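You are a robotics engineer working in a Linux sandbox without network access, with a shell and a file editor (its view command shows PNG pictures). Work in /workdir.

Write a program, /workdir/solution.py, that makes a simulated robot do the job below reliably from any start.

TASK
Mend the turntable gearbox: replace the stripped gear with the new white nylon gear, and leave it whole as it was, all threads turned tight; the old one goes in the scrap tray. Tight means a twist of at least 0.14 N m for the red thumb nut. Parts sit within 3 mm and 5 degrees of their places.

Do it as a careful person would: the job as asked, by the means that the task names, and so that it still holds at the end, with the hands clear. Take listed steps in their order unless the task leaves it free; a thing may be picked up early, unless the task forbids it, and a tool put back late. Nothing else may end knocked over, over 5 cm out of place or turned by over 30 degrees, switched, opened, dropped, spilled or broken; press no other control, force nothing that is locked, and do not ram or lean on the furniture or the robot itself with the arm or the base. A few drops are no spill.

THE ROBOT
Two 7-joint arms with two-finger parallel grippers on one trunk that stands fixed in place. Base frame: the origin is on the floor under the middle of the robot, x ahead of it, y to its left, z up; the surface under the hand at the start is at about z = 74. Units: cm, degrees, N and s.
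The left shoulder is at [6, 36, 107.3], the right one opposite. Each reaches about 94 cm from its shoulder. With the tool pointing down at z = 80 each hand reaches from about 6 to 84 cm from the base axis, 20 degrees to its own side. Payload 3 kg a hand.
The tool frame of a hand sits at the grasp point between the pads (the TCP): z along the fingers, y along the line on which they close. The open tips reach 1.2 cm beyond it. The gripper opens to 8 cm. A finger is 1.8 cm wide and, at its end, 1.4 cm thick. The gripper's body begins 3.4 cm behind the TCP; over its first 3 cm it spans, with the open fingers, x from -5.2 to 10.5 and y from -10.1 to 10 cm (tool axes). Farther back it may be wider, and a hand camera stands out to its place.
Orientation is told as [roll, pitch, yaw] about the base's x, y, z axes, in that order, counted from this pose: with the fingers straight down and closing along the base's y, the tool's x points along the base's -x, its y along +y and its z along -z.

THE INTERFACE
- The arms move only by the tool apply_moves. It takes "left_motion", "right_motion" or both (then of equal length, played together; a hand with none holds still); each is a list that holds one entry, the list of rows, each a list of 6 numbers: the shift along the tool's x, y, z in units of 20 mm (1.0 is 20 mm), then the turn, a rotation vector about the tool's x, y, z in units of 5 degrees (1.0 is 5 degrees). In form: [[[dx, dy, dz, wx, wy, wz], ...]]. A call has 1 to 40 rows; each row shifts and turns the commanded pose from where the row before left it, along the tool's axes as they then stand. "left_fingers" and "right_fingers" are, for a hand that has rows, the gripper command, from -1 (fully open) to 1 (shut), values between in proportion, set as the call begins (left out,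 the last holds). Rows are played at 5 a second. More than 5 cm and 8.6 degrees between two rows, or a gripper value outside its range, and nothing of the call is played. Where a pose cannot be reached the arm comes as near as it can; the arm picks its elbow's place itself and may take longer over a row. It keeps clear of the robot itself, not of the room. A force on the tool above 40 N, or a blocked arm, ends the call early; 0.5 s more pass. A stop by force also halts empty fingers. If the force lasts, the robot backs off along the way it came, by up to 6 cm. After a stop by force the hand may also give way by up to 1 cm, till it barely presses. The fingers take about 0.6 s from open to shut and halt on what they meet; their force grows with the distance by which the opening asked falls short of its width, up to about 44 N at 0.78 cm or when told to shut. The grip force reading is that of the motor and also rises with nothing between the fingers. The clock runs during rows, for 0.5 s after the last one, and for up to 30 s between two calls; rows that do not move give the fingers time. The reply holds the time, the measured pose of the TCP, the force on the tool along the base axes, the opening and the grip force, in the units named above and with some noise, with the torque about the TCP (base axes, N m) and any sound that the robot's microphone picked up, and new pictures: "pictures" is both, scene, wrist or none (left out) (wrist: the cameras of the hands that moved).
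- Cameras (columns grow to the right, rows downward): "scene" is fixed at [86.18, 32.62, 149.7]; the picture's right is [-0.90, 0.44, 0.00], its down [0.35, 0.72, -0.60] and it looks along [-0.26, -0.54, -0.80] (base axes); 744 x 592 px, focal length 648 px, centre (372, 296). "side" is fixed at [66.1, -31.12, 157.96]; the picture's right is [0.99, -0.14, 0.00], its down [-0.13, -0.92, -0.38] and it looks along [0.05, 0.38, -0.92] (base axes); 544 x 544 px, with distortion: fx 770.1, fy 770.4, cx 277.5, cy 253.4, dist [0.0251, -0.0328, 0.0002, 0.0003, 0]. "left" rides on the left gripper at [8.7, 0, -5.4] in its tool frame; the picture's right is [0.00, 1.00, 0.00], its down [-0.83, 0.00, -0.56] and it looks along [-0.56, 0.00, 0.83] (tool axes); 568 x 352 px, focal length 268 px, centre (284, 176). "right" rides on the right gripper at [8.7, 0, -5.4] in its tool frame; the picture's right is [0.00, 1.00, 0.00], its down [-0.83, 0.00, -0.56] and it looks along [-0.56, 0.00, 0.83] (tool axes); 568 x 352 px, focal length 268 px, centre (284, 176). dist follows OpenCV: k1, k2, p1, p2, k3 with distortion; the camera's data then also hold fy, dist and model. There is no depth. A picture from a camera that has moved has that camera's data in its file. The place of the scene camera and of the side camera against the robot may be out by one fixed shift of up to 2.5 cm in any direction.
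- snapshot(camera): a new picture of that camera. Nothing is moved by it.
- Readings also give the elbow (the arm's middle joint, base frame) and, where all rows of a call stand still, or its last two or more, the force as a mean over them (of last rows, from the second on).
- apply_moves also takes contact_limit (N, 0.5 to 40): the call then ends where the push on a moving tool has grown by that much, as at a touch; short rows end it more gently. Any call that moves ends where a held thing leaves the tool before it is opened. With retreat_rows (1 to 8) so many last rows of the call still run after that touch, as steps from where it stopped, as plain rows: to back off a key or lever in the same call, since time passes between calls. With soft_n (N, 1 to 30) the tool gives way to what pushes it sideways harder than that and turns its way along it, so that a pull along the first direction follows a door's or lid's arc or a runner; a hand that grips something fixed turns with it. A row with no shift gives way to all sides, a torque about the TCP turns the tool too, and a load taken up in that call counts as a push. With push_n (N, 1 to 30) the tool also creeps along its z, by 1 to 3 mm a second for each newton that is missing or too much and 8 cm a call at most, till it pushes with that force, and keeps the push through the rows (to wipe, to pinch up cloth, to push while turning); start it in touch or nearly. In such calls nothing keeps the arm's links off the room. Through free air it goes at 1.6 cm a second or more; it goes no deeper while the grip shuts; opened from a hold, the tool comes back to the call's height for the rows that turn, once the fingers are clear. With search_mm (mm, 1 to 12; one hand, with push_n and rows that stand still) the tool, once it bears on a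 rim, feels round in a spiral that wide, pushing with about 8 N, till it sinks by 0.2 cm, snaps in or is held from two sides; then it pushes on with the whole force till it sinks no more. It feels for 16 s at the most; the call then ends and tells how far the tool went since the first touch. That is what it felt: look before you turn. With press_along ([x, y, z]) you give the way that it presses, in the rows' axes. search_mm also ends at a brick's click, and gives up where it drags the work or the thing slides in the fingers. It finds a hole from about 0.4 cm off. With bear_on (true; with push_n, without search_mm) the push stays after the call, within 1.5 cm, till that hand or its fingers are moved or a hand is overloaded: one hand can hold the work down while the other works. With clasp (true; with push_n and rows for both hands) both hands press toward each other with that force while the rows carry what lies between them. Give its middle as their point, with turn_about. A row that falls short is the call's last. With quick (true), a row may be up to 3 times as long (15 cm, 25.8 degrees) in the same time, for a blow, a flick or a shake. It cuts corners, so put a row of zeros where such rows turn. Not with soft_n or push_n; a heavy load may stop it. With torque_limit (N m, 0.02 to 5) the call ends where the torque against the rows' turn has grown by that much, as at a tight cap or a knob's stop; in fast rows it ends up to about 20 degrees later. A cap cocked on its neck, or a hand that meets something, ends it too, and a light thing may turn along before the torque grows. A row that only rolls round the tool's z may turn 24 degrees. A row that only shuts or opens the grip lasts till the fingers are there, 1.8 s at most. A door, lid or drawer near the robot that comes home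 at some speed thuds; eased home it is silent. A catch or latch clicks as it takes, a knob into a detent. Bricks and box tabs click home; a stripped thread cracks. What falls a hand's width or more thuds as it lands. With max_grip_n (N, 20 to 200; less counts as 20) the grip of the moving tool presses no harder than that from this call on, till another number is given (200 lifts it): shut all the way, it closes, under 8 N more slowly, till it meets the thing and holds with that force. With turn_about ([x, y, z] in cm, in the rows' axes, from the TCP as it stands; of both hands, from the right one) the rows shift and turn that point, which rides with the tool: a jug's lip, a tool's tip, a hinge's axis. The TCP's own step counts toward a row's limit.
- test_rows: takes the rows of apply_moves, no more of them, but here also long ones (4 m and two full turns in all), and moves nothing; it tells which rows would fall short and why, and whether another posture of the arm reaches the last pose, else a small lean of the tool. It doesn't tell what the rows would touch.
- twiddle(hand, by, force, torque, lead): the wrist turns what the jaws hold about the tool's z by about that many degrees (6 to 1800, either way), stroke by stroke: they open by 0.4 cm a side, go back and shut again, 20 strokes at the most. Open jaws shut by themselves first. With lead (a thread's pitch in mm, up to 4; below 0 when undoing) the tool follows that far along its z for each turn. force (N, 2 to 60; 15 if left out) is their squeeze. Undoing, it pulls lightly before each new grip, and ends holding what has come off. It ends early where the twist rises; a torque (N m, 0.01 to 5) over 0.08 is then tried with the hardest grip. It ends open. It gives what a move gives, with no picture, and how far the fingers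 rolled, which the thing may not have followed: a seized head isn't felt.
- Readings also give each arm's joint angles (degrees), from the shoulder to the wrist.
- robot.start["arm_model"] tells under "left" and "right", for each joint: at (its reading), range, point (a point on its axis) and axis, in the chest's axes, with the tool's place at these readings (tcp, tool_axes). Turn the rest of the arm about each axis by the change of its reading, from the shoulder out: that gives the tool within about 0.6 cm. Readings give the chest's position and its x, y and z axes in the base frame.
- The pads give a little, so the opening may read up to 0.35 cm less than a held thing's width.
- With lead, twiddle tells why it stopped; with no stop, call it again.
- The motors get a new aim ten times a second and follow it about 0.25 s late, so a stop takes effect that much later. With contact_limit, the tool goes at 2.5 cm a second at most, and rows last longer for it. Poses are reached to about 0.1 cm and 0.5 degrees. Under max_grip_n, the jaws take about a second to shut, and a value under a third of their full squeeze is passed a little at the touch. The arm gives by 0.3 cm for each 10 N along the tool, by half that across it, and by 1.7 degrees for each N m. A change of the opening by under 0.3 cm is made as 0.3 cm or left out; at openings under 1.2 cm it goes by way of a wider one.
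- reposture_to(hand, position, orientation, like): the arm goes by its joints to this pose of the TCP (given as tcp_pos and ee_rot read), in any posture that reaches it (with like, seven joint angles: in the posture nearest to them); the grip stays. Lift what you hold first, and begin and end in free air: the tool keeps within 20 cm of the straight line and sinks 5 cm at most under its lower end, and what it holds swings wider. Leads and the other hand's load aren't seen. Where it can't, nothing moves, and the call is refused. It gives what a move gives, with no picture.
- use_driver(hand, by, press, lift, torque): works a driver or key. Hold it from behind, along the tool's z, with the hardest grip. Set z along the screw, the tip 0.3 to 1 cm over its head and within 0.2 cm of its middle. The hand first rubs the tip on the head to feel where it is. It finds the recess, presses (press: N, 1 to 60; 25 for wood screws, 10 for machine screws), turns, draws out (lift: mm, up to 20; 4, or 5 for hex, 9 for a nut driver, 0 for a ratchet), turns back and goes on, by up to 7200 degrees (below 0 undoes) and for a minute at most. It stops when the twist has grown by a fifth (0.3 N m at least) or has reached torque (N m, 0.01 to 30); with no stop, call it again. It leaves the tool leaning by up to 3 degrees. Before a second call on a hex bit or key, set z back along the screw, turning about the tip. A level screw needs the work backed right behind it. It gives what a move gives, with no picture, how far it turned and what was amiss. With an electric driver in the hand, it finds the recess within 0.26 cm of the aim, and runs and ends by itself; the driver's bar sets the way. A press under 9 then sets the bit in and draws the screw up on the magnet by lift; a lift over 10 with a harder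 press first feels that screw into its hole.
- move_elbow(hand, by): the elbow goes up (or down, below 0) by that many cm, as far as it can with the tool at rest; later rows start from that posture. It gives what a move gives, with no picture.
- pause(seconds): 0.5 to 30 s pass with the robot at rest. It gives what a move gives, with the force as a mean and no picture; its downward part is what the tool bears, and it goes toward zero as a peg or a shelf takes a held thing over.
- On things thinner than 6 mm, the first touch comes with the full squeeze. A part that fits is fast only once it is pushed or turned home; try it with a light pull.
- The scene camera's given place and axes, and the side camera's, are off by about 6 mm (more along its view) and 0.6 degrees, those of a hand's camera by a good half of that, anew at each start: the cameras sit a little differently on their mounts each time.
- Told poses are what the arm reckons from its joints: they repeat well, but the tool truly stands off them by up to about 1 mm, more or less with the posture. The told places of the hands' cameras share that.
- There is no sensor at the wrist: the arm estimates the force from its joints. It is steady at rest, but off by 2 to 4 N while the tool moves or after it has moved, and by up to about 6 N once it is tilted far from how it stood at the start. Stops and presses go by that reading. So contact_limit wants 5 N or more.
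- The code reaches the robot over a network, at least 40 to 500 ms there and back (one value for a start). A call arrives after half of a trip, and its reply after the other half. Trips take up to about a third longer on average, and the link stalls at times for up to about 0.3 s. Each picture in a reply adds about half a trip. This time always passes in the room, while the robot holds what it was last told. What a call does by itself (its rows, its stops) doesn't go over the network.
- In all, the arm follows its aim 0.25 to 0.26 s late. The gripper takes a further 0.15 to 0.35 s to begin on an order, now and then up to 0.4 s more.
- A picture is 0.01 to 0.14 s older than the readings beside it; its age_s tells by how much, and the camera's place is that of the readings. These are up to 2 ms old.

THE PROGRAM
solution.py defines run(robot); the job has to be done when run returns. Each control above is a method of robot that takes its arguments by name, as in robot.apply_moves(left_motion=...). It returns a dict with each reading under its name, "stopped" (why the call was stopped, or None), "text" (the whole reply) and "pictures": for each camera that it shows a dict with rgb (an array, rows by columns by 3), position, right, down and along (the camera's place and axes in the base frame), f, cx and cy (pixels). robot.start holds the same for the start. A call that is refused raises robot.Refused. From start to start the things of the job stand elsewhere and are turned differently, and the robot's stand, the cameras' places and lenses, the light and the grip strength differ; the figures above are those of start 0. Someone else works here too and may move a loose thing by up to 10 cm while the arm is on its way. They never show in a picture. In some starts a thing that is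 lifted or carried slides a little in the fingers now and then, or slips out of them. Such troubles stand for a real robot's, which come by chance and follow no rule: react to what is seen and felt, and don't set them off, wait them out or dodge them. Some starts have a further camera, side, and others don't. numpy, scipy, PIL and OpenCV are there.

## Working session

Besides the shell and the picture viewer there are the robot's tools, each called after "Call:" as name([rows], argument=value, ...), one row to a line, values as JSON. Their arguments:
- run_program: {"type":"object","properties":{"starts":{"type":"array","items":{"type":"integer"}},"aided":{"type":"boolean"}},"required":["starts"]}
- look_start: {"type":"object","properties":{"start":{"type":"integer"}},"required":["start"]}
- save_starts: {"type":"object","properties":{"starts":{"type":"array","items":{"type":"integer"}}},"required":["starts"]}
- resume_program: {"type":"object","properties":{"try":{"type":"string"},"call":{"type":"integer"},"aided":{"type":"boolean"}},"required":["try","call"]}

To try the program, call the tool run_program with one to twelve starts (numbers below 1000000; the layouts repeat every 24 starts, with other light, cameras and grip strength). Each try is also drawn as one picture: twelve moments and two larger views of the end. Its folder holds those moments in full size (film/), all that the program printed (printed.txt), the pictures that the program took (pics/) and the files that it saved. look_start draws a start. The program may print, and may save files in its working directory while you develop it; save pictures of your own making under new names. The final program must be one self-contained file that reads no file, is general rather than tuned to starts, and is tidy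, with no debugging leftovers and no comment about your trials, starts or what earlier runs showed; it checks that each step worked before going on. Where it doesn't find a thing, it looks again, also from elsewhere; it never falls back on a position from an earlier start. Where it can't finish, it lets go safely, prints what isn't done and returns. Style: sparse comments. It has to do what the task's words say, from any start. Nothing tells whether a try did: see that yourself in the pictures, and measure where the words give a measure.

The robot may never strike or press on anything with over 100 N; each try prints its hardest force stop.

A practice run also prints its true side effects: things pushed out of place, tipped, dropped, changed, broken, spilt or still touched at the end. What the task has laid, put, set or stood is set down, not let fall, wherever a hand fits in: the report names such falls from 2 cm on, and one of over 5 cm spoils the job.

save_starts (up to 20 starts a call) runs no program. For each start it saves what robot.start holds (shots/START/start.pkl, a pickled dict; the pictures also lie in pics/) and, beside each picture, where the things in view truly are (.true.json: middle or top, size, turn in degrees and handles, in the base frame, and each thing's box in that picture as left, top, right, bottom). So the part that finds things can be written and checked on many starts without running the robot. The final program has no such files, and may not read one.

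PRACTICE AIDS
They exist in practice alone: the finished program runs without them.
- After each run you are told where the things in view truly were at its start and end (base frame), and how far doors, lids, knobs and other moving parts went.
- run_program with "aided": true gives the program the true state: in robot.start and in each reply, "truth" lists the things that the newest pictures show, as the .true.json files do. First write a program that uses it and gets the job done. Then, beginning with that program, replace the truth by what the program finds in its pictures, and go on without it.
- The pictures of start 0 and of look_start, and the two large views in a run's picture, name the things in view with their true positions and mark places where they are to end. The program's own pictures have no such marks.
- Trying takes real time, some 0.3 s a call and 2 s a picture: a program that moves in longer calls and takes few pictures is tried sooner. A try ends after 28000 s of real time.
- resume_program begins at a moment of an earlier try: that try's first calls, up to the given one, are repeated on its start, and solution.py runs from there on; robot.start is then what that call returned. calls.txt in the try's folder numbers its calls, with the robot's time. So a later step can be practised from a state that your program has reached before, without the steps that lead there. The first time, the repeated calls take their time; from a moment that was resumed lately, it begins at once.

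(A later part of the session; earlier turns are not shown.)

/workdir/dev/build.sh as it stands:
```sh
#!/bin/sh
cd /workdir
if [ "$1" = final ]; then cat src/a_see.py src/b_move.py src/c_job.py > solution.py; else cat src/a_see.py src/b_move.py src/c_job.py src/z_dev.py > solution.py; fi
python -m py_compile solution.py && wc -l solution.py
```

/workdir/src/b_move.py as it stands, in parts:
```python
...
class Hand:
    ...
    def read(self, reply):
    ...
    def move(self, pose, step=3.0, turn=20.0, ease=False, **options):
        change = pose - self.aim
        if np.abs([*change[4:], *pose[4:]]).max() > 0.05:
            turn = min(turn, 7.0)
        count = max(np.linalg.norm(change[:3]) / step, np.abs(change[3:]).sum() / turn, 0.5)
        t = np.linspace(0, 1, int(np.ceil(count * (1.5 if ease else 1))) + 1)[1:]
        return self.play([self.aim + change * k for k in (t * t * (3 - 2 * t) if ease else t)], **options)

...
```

```bash
cd /workdir; cat src/a_see.py; cat src/z_dev.py
```

```text
"""Replace the stripped gear of the turntable gearbox. Units: cm, degrees, N."""
import itertools
from collections import namedtuple

import cv2
import numpy as np
from scipy.spatial.transform import Rotation

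TABLE = 74.0

# Places along the gearbox from its middle, and heights above the table.
STUDS, AXLE = (-7.2, 7.2), 0.3
DECK, COVER_Z, NUT_Z = 3.4, 5.5, 6.1
TEETH = 36
HUB_Z, DISC_Z = 1.9, 0.7


# ---------------------------------------------------------------- geometry

def wrap(angle, middle=0.0, period=360.0):
    return (angle - middle + period / 2) % period - period / 2 + middle


def heading(v):
    return float(np.degrees(np.arctan2(v[1], v[0])))


def turned(yaw, pitch=0.0, roll=0.0):
    return Rotation.from_euler('xyz', [roll, pitch, yaw], degrees=True).as_matrix()


def pose_at(xy, z=TABLE, yaw=0.0):
    """A pose is x, y, z, yaw, pitch, roll."""
    return np.array([xy[0], xy[1], z, yaw, 0.0, 0.0])


def placed(points, pose):
    return np.asarray(points, float) @ turned(*pose[3:]).T + pose[:3]


def along(pose, x, y=0.0):
    return placed([x, y, 0.0], pose)[:2]


def gap(a, b):
    return float(np.hypot(a[0] - b[0], a[1] - b[1]))


def cylinder(radius, *heights, x=0.0):
    t = np.linspace(0, 2 * np.pi, 48, endpoint=False)
    return np.array([[x + radius * np.cos(a), radius * np.sin(a), z] for z in heights for a in t])


def rounded_box(length, width, height, radius):
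    rays = np.array([v for v in itertools.product((0, 1, 2), repeat=3) if any(v)], float)
    corner = np.array([length, width, height]) / 2 - radius + radius * rays / np.linalg.norm(rays, axis=1)[:, None]
    return np.vstack([corner * s for s in itertools.product((-1, 1), repeat=3)]) + [0, 0, height / 2]


def plate(length, width, height, radius):
    return np.vstack([cylinder(radius, 0, height) + [sx * (length / 2 - radius), sy * (width / 2 - radius), 0]
                      for sx in (-1, 1) for sy in (-1, 1)])


# ---------------------------------------------------------------- seeing

# A convex solid, the picture channel in which it stands out, and its colour class.
Shape = namedtuple('Shape', 'points channel colour')

BODY = [Shape(rounded_box(17.0, 6.8, DECK - 0.11, 0.41) + [0, 0, 0.11], 'cool', 'cool')]
NUT = [Shape(cylinder(1.065, 0.55, 1.44), 'warm', 'red'), Shape(cylinder(0.6, 0, 0.55), 'warm', 'red')]
TRAY = [Shape(plate(11.0, 8.5, 2.8, 0.8), 'warm', 'red')]
DISC = [Shape(cylinder(1.68, DISC_Z - 0.1, DISC_Z), 'cool', 'grey')]
BORE = [Shape(cylinder(0.25, HUB_Z), 'dark', None)]


def seated_nut(stud):
    return [shape._replace(points=shape.points + [stud, 0, NUT_Z]) for shape in NUT]


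class Eye:
    """What is learnt about a hand's camera: the table's colour in it, and how it sits on its mount."""

    def __init__(self):
        self.tint = None
        self.mount = np.zeros(6)


class View:
    """A picture, balanced so that the table is neutral."""

    def __init__(self, picture, eye):
        self.eye = eye
        self.origin = np.array(picture['position'], float)
        self.axes = np.array([picture['right'], picture['down'], picture['along']], float).T
        self.focal = picture['f']
        self.centre = np.array([picture['cx'], picture['cy']]) - 0.5
        rgb = cv2.GaussianBlur(picture['rgb'].astype(np.float32), (0, 0), 0.7) + 6
        self.size = np.array(rgb.shape[1::-1])
        chroma = np.log(rgb[..., ::2] / rgb[..., 1:2])
        if eye.tint is None:
            counts, *bins = np.histogram2d(*chroma.reshape(-1, 2).T, bins=20, range=[[-1, 1]] * 2)
            warm = bins[0][:-1, None] - bins[1][None, :-1] > 0.25
            peak = np.unravel_index(np.argmax(counts * (1 + 9 * warm)), counts.shape)
            eye.tint = np.array([b[i] + 0.05 for b, i in zip(bins, peak)])
        like = (np.abs(chroma - eye.tint) < [0.1, 0.15]).all(axis=2)
        if like.mean() > 0.15:
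            eye.tint = np.median(chroma[like], axis=0)
        a, b = np.moveaxis(chroma - eye.tint, 2, 0)
        green = rgb[..., 1]
        self.channels = {'warm': green * (np.exp(a) - 1), 'cool': green * (np.exp(b) - np.exp(a)), 'dark': -green}
        self.masks = {
            'wood': (np.abs(a) < 0.1) & (np.abs(b) < 0.15),
            'red': (a > 0.3) & (b > -0.13),
            'blue': (b - a > 0.62) & (b - a < 1.15),
            'cool': (b - a > 0.17) & (a < 0.02),
            'grey': (b - a > 0.25) & (b - a < 0.68) & (a < 0),
        }

    def frame(self, mount=None):
        mount = self.eye.mount if mount is None else mount
        return self.origin + self.axes @ mount[:3], self.axes @ Rotation.from_rotvec(mount[3:], degrees=True).as_matrix()

    def project(self, points, mount=None):
        origin, axes = self.frame(mount)
        q = (points - origin) @ axes
        return self.centre + self.focal * q[..., :2] / np.maximum(q[..., 2:], 0.5)

    def hit(self, pixels, z):
        origin, axes = self.frame()
        rays = np.column_stack([(pixels - self.centre) / self.focal, np.ones(len(pixels))]) @ axes.T
        return origin + rays * ((z - origin[2]) / np.minimum(rays[:, 2], -0.05))[:, None]

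    def shows(self, pixels, margin=2):
        return ((pixels > margin) & (pixels < self.size - 1 - margin)).all(axis=-1)

    def sample(self, image, pixels):
        uv = np.atleast_3d(pixels.astype(np.float32).T).T
        return cv2.remap(image.astype(np.float32), uv[..., 0], uv[..., 1], cv2.INTER_LINEAR).reshape(pixels.shape[:-1])

    def share(self, colour, points):
        return float(self.sample(self.masks[colour], self.project(np.reshape(points, (-1, 3)))).mean())

    def blobs(self, colour, z, length, width):
        """Poses of the patches of a colour that have about this size when laid on the plane z."""
        mask = cv2.morphologyEx(self.masks[colour].astype(np.uint8), cv2.MORPH_OPEN, np.ones((3, 3), np.uint8))
        mask = cv2.morphologyEx(mask, cv2.MORPH_CLOSE, np.ones((5, 5), np.uint8))
        for contour in cv2.findContours(mask, cv2.RETR_EXTERNAL, cv2.CHAIN_APPROX_NONE)[0]:
            flat = self.hit(contour[:, 0].astype(float), z)[:, :2].astype(np.float32)
            middle, (a, b), angle = cv2.minAreaRect(flat)
            if length[0] < max(a, b) < length[1] and width[0] < min(a, b) < width[1]:
                yield pose_at(middle, yaw=angle + 90 * (a < b))

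    def outline(self, shape, pose):
        """Points of a shape along its outline, their pixels and the outward normals there."""
        pixels = self.project(placed(shape.points, pose))
        hull = cv2.convexHull(pixels.astype(np.float32), returnPoints=False)[:, 0]
        hull = np.append(hull, hull[0])
        sides = np.diff(pixels[hull], axis=0)
        lengths = np.linalg.norm(sides, axis=1) + 1e-9
        ends = np.cumsum(lengths)
        marks = (np.arange(n := int(np.clip(ends[-1] / 1.5, 16, 160))) + 0.5) * ends[-1] / n
        k = np.searchsorted(ends, marks)
        t = (1 - (ends[k] - marks) / lengths[k])[:, None]
        points = shape.points[hull[k]] * (1 - t) + shape.points[hull[k + 1]] * t
        normals = sides[k, ::-1] * [1, -1] / lengths[k, None]
        return points, self.project(placed(points, pose)), normals

    def edges(self, shape, pose, reach, others=()):
        """The edges near a shape's outline where no other shape joins it, and the number of places searched."""
        points, pixels, normals = self.outline(shape, pose)
        seen = self.shows(pixels, 4)
        for other in others:
            _, rim, out = self.outline(other, pose)
            seen &= (pixels @ out.T - (rim * out).sum(axis=1)).max(axis=1) > 2
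        if not seen.any():
            return points[seen], pixels[seen], normals[seen], 0
        points, pixels, normals = points[seen], pixels[seen], normals[seen]
        steps = np.arange(-reach - 1.5, reach + 1.6, 0.5)
        lines = pixels[:, None] + steps[:, None] * normals[:, None]
        profile = self.sample(self.channels[shape.channel], lines)
        fall = (profile[:, :-4] - profile[:, 4:]) * self.shows(lines[:, 2:-2])
        rank = fall * (1 - 0.4 * (steps[2:-2] / reach) ** 2)
        if shape.colour:
            rank = rank * self.sample(self.masks[shape.colour], lines[:, 2:-2] - 2 * normals[:, None])
        k = np.clip(np.argmax(rank, axis=1), 1, fall.shape[1] - 2)
        rows = np.arange(len(k))
        before, peak, after = fall[rows, k - 1], fall[rows, k], fall[rows, k + 1]
        bend = np.minimum(before - 2 * peak + after, -1e-6)
        offset = steps[k + 2] + 0.5 * np.clip((before - after) / (2 * bend), -1.5, 1.5)
        good = (rank[rows, k] > 5) & (np.abs(offset) < reach)
        return points[good], (pixels + offset[:, None] * normals)[good], normals[good], len(rows)


def fit(views, shapes, pose, slack, reaches=(8, 4, 2, 2), calibrate=False):
    """Move a pose, within its slack, till the shapes' outlines lie on the pictures' edges.

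    Returns the pose and the share of the outlines that was matched. With calibrate, the camera's mount is fitted too.
    """
    eye = views[0].eye
    x = np.concatenate([pose, np.zeros(6)]).astype(float)
    prior, mount = x.copy(), eye.mount.copy()
    slack = np.concatenate([slack, np.repeat([0.4, 0.5], 3) * calibrate])
    free = np.flatnonzero(slack)
    score = 0.0
    for reach in reaches:
        found = [(view, *view.edges(shape, x[:6], reach, [s for s in shapes if s is not shape]))
                 for view in views for shape in shapes]
        searched = sum(f[4] for f in found)
        found = [f for f in found if len(f[1])]
        if sum(len(f[1]) for f in found) < 8:
            return x[:6], 0.0

        def misfit(x):
            return np.concatenate([
                ((view.project(placed(points, x[:6]), mount + x[6:] if calibrate else None) - pixels) * normals).sum(axis=1)
                for view, points, pixels, normals, _ in found])

        error = misfit(x)
        slope = np.column_stack([(misfit(x + 1e-3 * np.eye(12)[i]) - error) / 1e-3 for i in free])
        step = np.zeros(len(free))
        for scale in (reach, reach / 2, reach / 3, reach / 3, reach / 3):
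            weight = 1 / (1 + ((error + slope @ step) / scale) ** 2) ** 2
            step = -np.linalg.solve(slope.T @ (weight[:, None] * slope) + np.diag(slack[free] ** -2.0),
                                    slope.T @ (weight * error) + (x - prior)[free] / slack[free] ** 2)
        x[free] += step
        if calibrate:
            eye.mount = mount + x[6:]
        score = float((np.abs(error + slope @ step) < 1.2).sum() / searched)
    return x[:6], score


FLAT = np.array([2.0, 2.0, 0, 10.0, 0, 0])
ROUND = np.array([2.0, 2.0, 0, 0, 0, 0])


def find_bore(view, pose, span):
    """The pose of a gear near this one, from the dark spot in its hub, and that spot's contrast."""
    steps = np.arange(-span, span + 0.01, 0.05)
    shifts = np.array([[x, y, 0] for x in steps for y in steps])

    def darkness(radius):
        ring = placed(cylinder(radius, HUB_Z)[::4], pose)
        return view.sample(view.channels['dark'], view.project(ring + shifts[:, None]))

    contrast = 1 - darkness(0.1).mean(axis=1) / np.sort(darkness(0.45), axis=1)[:, -2]
    best = np.argmax(contrast)
    pose, score = fit([view], BORE, pose + [*shifts[best], 0, 0, 0], ROUND / 10, (3, 2, 2))
    return pose, contrast[best] * (score > 0.6)


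def tooth_angle(view, pose):
    """The direction of one of a gear's teeth."""
    t = np.linspace(0, 2 * np.pi, 360, endpoint=False)
    ring = np.column_stack([1.66 * np.cos(t), 1.66 * np.sin(t), np.full(len(t), DISC_Z)]) + pose[:3]
    light = -view.sample(view.channels['dark'], view.project(ring))
    return np.degrees(np.angle(np.sum((light - light.mean()) * np.exp(1j * TEETH * t)))) / TEETH


def best_of(found, least):
    found = [f for f in found if f[1] > least]
    return max(found, key=lambda f: f[1])[0] if found else None


def find_case(views, shapes):
    pose = best_of([fit([view], BODY, guess, FLAT + [0, 0, 0.5, 0, 0, 0], (12, 12, 8, 6, 4, 3, 2))
                    for view in views for guess in view.blobs('blue', TABLE + 2, (14, 25), (5, 14))], 0.5)
    if pose is None:
        return None
    pose[2] = TABLE
    motor = [[-5.0, y, 1.7] for y in (5.0, 5.5, 6.0)]
    pose = min((pose, pose + [0, 0, 0, 180, 0, 0]),
               key=lambda p: sum(view.share('wood', placed(motor, p)) for view in views))
    return fit(views, shapes, pose, FLAT, (8, 8, 4, 4))[0]


def find_tray(views):
    return best_of([fit([view], TRAY, guess, FLAT, (10, 6, 3, 2))
                    for view in views for guess in view.blobs('red', TABLE + 1.4, (9, 17), (6, 14))], 0.35)


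def new_gears(view):
    for guess in view.blobs('grey', TABLE + 0.6, (2.8, 6), (2.5, 5)):
        disc, score = fit([view], DISC, guess, ROUND)
        pose, contrast = find_bore(view, disc, 0.5)
        if score > 0.3 and contrast > 0.25:
            pose[3] = tooth_angle(view, pose)
            yield pose, score + contrast


def loose_nuts(view):
    for guess in view.blobs('red', TABLE + 1.1, (1.7, 3.8), (1.5, 3)):
        pose, score = fit([view], NUT, guess, ROUND, (6, 4, 2, 2))
        if score > 0.6:
            yield pose, score


# ================= development hooks (not part of the final program) =================
import pickle as _pk, functools as _ft, traceback as _tb, time as _time
np.set_printoptions(precision=2, suppress=True, linewidth=220)
_log = open('log.txt', 'w')
_S = {'n': 0, 'depth': 0, 't': 0.0, 'truth': {}, 'pic': 0}
def _say(*a):
    print('  ' * _S['depth'] + ' '.join(str(x) for x in a), file=_log, flush=True)
class _Proxy:
    def __init__(s, robot):
        s.r = robot; s.start = robot.start; s.Refused = robot.Refused
    def __getattr__(s, k):
        f = getattr(s.r, k)
        def call(**kw):
            rep = f(**kw); _S['n'] += 1; _S['t'] = rep.get('time_s', _S['t'])
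            h = kw.get('hand') or kw.get('camera') or ('left' if 'left_motion' in kw else 'right')
            if k == 'snapshot':
                _S['pic'] += 1
                _pk.dump((rep['pictures'][h], rep.get(h + '_tcp_pos'), rep.get(h + '_ee_rot'), rep.get('truth'), rep.get(h + '_grip_width')), open('p%03d.pkl' % _S['pic'], 'wb'))
                ch = []
                by = {}
                for x in rep.get('truth') or []:
                    if 'centre' in x and 'shirt' not in x['name']:
                        by.setdefault(x['name'], []).append((*x['centre'], x['yaw'], x['tilt']))
                for n, v in by.items():
                    for x in v:
                        if x not in _S['truth'].get(n, []) and n not in ('brass gear', 'black gear'):
                            ch.append('%s%s' % (n.split()[-1] if 'gear' != n.split()[-1] else n.split()[0], x))
                    _S['truth'][n] = (v + [x for x in _S['truth'].get(n, []) if x not in v])[:2 if 'nut' in n else 1]
                _say('#%d PIC %d %s' % (_S['n'], _S['pic'], h), ' '.join(ch))
            elif k != 'pause':
                o = {a: b for a, b in kw.items() if not a.endswith('motion') and a != 'hand'}
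                ex = [l for l in rep['text'].split('\n') if not l.startswith(('left', 'right', 'chest', 'time', 'stops so far'))]
                _say('#%d %.0f %s %s' % (_S['n'], _S['t'], h[0], '' if k == 'apply_moves' else k), rep[h + '_tcp_pos'], rep[h + '_ee_rot'], 'F', rep[h + '_force'], 'w', rep[h + '_grip_width'], rep[h + '_grasp_force'],
                     ' '.join('%s=%.2f' % (a.split('_')[-1] if 'fingers' in a else a, b) for a, b in o.items()), ' | '.join(ex)[:230])
            return rep
        return call
def _short(x):
    if isinstance(x, Hand): return x.name
    if isinstance(x, (Part, Grasp)): return x.name
    if isinstance(x, View): return 'view'
    if isinstance(x, (list, tuple)): return '[..]' if len(x) > 3 else '[' + ','.join(_short(y) for y in x) + ']'
    if isinstance(x, np.ndarray) and x.size > 8: return 'arr'
    if isinstance(x, float): return '%.2f' % x
    return str(x)
def _trace(cls, name):
    f = getattr(cls, name)
    @_ft.wraps(f)
    def g(self, *a, **k):
        _say('>', name, *[_short(x) for x in a]); _S['depth'] += 1
        try:
            r = f(self, *a, **k)
        except Trouble as t:
            _S['depth'] -= 1
            if not getattr(t, 'said', 0):
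                t.said = 1; _say('TROUBLE', name, t); print('trouble #%d t=%.0f %s: %s' % (_S['n'], _S['t'], name, t))
            raise
        except BaseException:
            _S['depth'] -= 1; raise
        _S['depth'] -= 1
        extra = ''
        if name in ('locate', 'calibrate', 'map_table'): extra = 'case %s' % self.case[[0, 1, 3]]
        if name == 'calibrate': extra += ' mounts %s %s' % (self.left.eye.mount, self.right.eye.mount)
        if name == 'map_table': extra += ' tray %s loose %s' % (self.tray[[0, 1, 3]], {p.name: v[[0, 1, 3]] for p, v in self.loose.items()})
        if r is not None or extra: _say('<', name, _short(r) if r is not None else '', extra)
        return r
    setattr(cls, name, g)
for _n, _f in list(vars(Job).items()):
    if callable(_f) and _n not in ('__init__', 'use', 'nearest', 'case_shapes', 'fields', 'workable', 'stroke'):
        _trace(Job, _n)
_fit = fit
def fit(views, shapes, pose, slack, reaches=(8, 4, 2, 2), calibrate=False):
    r = _fit(views, shapes, pose, slack, reaches, calibrate)
    import sys
    if sys._getframe(1).f_code.co_name in ('calibrate', 'locate') or sys._getframe(2).f_code.co_name == 'locate':
        _say('fit', r[0], '%.2f' % r[1])
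    return r
_run = run
def run(robot):
    t0 = _time.time()
    try:
        _run(_Proxy(robot))
    except Exception:
        print(_tb.format_exc()[-900:]); _say(_tb.format_exc())
    print('sim %.0f real %.0f calls %d pics %d' % (_S['t'], _time.time() - t0, _S['n'], _S['pic']))
```

```bash
cd /workdir; python - <<'E'
import re
p='src/b_move.py'; s=open(p).read()
s=s.replace("""        if np.abs([*change[4:], *pose[4:]]).max() > 0.05:
            turn = min(turn, 7.0)
""","""        if np.abs([*change[4:], *pose[4:]]).max() > 0.5 or np.linalg.norm(change[:3]) > 0.4:
            turn = min(turn, 8.0)
""")
open(p,'w').write(s)
E
dev/build.sh; grep -n "^#" runs/017_start1/log.txt | tail -22 | cut -c1-200
```

```text
1081 solution.py
```

Call:
run_program(starts=[1,0,3], aided=true)

```text
start 1: the program ran to its end; ended at 941 s after 459 calls; force stops 0; side effects: none; picture: runs/018_start1/film.png
truly, at the start (base frame, cm): gearbox case middle [66.6, -4.0, 77.4], turned -15.0 degrees; brass gear middle [63.2, -5.0, 78.4], turned -15.0 degrees; white nylon gear middle [78.6, 9.5, 75.0], turned 0.0 degrees; black gear middle [69.7, -6.7, 78.4], turned -15.0 degrees; gearbox cover middle [66.1, -5.8, 79.8], turned -15.0 degrees; red thumb nut middle [59.2, -3.9, 80.9], turned -15.0 degrees; red thumb nut middle [73.1, -7.6, 80.9], turned -15.0 degrees; stripped gear middle [66.4, -5.8, 78.4], turned -15.0 degrees; scrap tray top [71.9, -18.5, 74.4], turned -88.0 degrees; blue t-shirt middle [74.5, 28.4, 76.6], its own corners (two of the hem, then the upper outer ends) [[65.7, 33.1, 74.2], [77.3, 21.3, 74.2], [79.2, 23.5, 75.6], [72.3, 35.8, 74.1]], the middle of its top edge [85.2, 22.0, 74.8], 20% lying open; scrap tray middle [71.9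, -18.5, 75.4], turned -88.0 degrees; orange t-shirt middle [76.5, -36.5, 76.6], its own corners (two of the hem, then the upper outer ends) [[77.9, -26.6, 74.2], [70.8, -41.6, 74.2], [73.5, -42.6, 75.6], [82.7, -31.9, 74.1]], the middle of its top edge [74.1, -48.8, 74.8], 20% lying open
truly, at the end (base frame, cm): gearbox case middle [66.7, -4.0, 77.4], turned -15.0 degrees; brass gear middle [63.3, -5.0, 78.4], turned -15.0 degrees; white nylon gear middle [66.5, -5.8, 78.4], turned -114.0 degrees; black gear middle [69.8, -6.7, 78.4], turned -15.0 degrees; gearbox cover middle [66.2, -5.7, 79.8], turned -15.0 degrees; red thumb nut middle [59.2, -3.9, 80.9], turned -85.0 degrees; red thumb nut middle [73.2, -7.6, 80.9], turned 78.0 degrees; stripped gear middle [71.8, -18.5, 75.4], turned 68.0 degrees; scrap tray top [71.9, -18.5, 74.4], turned -88.0 degrees; blue t-shirt middle [74.5, 28.4, 76.6], its own corners (two of the hem, then the upper outer ends) [[65.7, 33.1, 74.2], [77.3, 21.3, 74.2], [79.2, 23.5, 75.6], [72.3, 35.8, 74.1]], the middle of its top edge [85.2, 22.0, 74.8], 20% lying open; orange t-shirt middle [76.5, -36.5, 76.6], its own corners (two of the hem, then the upper outer ends) [[77.9, -26.6, 74.2], [70.8, -41.6, 74.2], [73.5, -42.6, 75.6], [82.7, -31.9, 74.1]], the middle of its top edge [74.1, -48.8, 74.8], 20% lying open; scrap tray middle [71.9, -18.5, 75.4], turned -88.0 degrees; folded teal t-shirt middle [73.4, 53.1, 77.1], turned -89.0 degrees; folded teal t-shirt middle [73.7, 52.3, 75.0], turned -91.0 degrees
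sim 941 real 864 calls 459 pics 37

start 0: the program ran to its end; ended at 429 s after 205 calls; force stops 0; side effects: none; picture: runs/018_start0/film.png
truly, at the start (base frame, cm): gearbox case middle [79.3, -4.3, 77.4], turned 3.0 degrees; brass gear middle [76.4, -6.3, 78.4], turned 3.0 degrees; white nylon gear middle [76.8, 10.8, 75.0], turned -8.0 degrees; black gear middle [83.1, -5.9, 78.4], turned 3.0 degrees; gearbox cover middle [79.4, -6.1, 79.8], turned 3.0 degrees; red thumb nut middle [72.2, -6.5, 80.9], turned 3.0 degrees; red thumb nut middle [86.6, -5.8, 80.9], turned 3.0 degrees; stripped gear middle [79.7, -6.1, 78.4], turned 3.0 degrees; scrap tray top [79.2, -19.2, 74.4], turned -90.0 degrees; blue t-shirt middle [74.5, 28.4, 76.6], its own corners (two of the hem, then the upper outer ends) [[65.7, 33.1, 74.2], [77.3, 21.3, 74.2], [79.2, 23.5, 75.6], [72.3, 35.8, 74.1]], the middle of its top edge [85.2, 22.0, 74.8], 20% lying open; rack jaw middle [88.5, 7.5, 76.5], turned 165.0 degrees; orange t-shirt middle [76.5, -36.5, 76.6], its own corners (two of the hem, then the upper outer ends) [[77.9, -26.6, 74.2], [70.8, -41.6, 74.2], [73.5, -42.6, 75.6], [82.7, -31.9, 74.1]], the middle of its top edge [74.1, -48.8, 74.8], 20% lying open; scrap tray middle [79.2, -19.2, 75.4], turned -90.0 degrees
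truly, at the end (base frame, cm): gearbox case middle [69.8, -4.4, 77.4], turned 3.0 degrees; brass gear middle [66.9, -6.4, 78.4], turned 3.0 degrees; white nylon gear middle [76.8, 10.8, 75.0], turned -8.0 degrees; black gear middle [73.6, -6.0, 78.4], turned 3.0 degrees; gearbox cover middle [69.9, -6.2, 79.8], turned 3.0 degrees; red thumb nut middle [62.7, -15.5, 74.8], turned -157.0 degrees; red thumb nut middle [66.6, 9.1, 74.8], turned 32.0 degrees; stripped gear middle [70.2, -6.2, 78.4], turned 3.0 degrees; scrap tray top [79.2, -19.2, 74.4], turned -90.0 degrees; blue t-shirt middle [74.5, 28.4, 76.6], its own corners (two of the hem, then the upper outer ends) [[65.7, 33.1, 74.2], [77.3, 21.3, 74.2], [79.2, 23.5, 75.6], [72.3, 35.8, 74.1]], the middle of its top edge [85.2, 22.0, 74.8], 20% lying open; orange t-shirt middle [76.5, -36.5, 76.6], its own corners (two of the hem, then the upper outer ends) [[77.9, -26.6, 74.2], [70.8, -41.6, 74.2], [73.5, -42.6, 75.6], [82.7, -31.9, 74.1]], the middle of its top edge [74.1, -48.8, 74.8], 20% lying open; folded teal t-shirt middle [73.4, 53.1, 77.1], turned -89.0 degrees; folded teal t-shirt middle [73.7, 52.3, 75.0], turned -91.0 degrees; scrap tray middle [79.2, -19.2, 75.4], turned -90.0 degrees
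solution.py:246: RuntimeWarning: divide by zero encountered in divide
  contrast = 1 - darkness(0.1).mean(axis=1) / np.sort(darkness(0.45), axis=1)[:, -2]
solution.py:246: RuntimeWarning: invalid value encountered in divide
  contrast = 1 - darkness(0.1).mean(axis=1) / np.sort(darkness(0.45), axis=1)[:, -2]
trouble #202 t=423 sight: the new gear is not where it was
Not done: fetch the new gear (the new gear is not where it was)
sim 429 real 333 calls 205 pics 31

start 3: the program ran to its end; ended at 1041 s after 457 calls; force stops 0; side effects: drive nut is still touched; picture: runs/018_start3/film.png
truly, at the start (base frame, cm): gearbox case middle [62.1, 3.8, 77.4], turned 58.0 degrees; brass gear middle [62.1, 0.3, 78.4], turned 58.0 degrees; white nylon gear middle [77.9, 7.6, 75.0], turned 14.0 degrees; black gear middle [65.6, 6.0, 78.4], turned 58.0 degrees; gearbox cover middle [63.7, 2.8, 79.8], turned 58.0 degrees; red thumb nut middle [59.9, -3.3, 80.9], turned 58.0 degrees; red thumb nut middle [67.5, 9.0, 80.9], turned 58.0 degrees; stripped gear middle [63.8, 3.1, 78.4], turned 58.0 degrees; scrap tray top [71.8, -16.4, 74.4], turned -21.0 degrees; orange t-shirt middle [76.5, -36.5, 76.6], its own corners (two of the hem, then the upper outer ends) [[77.9, -26.6, 74.2], [70.8, -41.6, 74.2], [73.5, -42.6, 75.6], [82.7, -31.9, 74.1]], the middle of its top edge [74.1, -48.8, 74.8], 20% lying open; scrap tray middle [71.8, -16.4, 75.4], turned -21.0 degrees; blue t-shirt middle [74.5, 28.4, 76.6], its own corners (two of the hem, then the upper outer ends) [[65.7, 33.1, 74.2], [77.3, 21.3, 74.2], [79.2, 23.5, 75.6], [72.3, 35.8, 74.1]], the middle of its top edge [85.2, 22.0, 74.8], 20% lying open
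truly, at the end (base frame, cm): gearbox case middle [62.2, 3.7, 77.4], turned 56.0 degrees; brass gear middle [62.1, 0.2, 78.4], turned 56.0 degrees; white nylon gear middle [63.9, 3.0, 78.4], turned -84.0 degrees; black gear middle [65.8, 5.8, 78.4], turned 56.0 degrees; gearbox cover middle [63.7, 2.7, 79.8], turned 56.0 degrees; red thumb nut middle [59.7, -3.2, 81.3], turned 150.0 degrees; red thumb nut middle [48.0, 34.0, 97.2], turned -75.0 degrees; stripped gear middle [72.0, -16.4, 75.4], turned -28.0 degrees; scrap tray top [71.8, -16.4, 74.4], turned -21.0 degrees; blue t-shirt middle [74.5, 28.4, 76.6], its own corners (two of the hem, then the upper outer ends) [[65.7, 33.1, 74.2], [77.3, 21.3, 74.2], [79.2, 23.5, 75.6], [72.3, 35.8, 74.1]], the middle of its top edge [85.2, 22.0, 74.8], 20% lying open; orange t-shirt middle [76.5, -36.5, 76.6], its own corners (two of the hem, then the upper outer ends) [[77.9, -26.6, 74.2], [70.8, -41.6, 74.2], [73.5, -42.6, 75.6], [82.7, -31.9, 74.1]], the middle of its top edge [74.1, -48.8, 74.8], 20% lying open; scrap tray middle [71.8, -16.4, 75.4], turned -21.0 degrees
solution.py:246: RuntimeWarning: divide by zero encountered in divide
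  contrast = 1 - darkness(0.1).mean(axis=1) / np.sort(darkness(0.45), axis=1)[:, -2]
solution.py:249: RuntimeWarning: invalid value encountered in scalar multiply
  return pose, contrast[best] * (score > 0.6)
trouble #454 t=1031 start_nut: the second nut does not catch its thread
Not done: put the second nut on (the second nut does not catch its thread)
sim 1041 real 870 calls 457 pics 60
```

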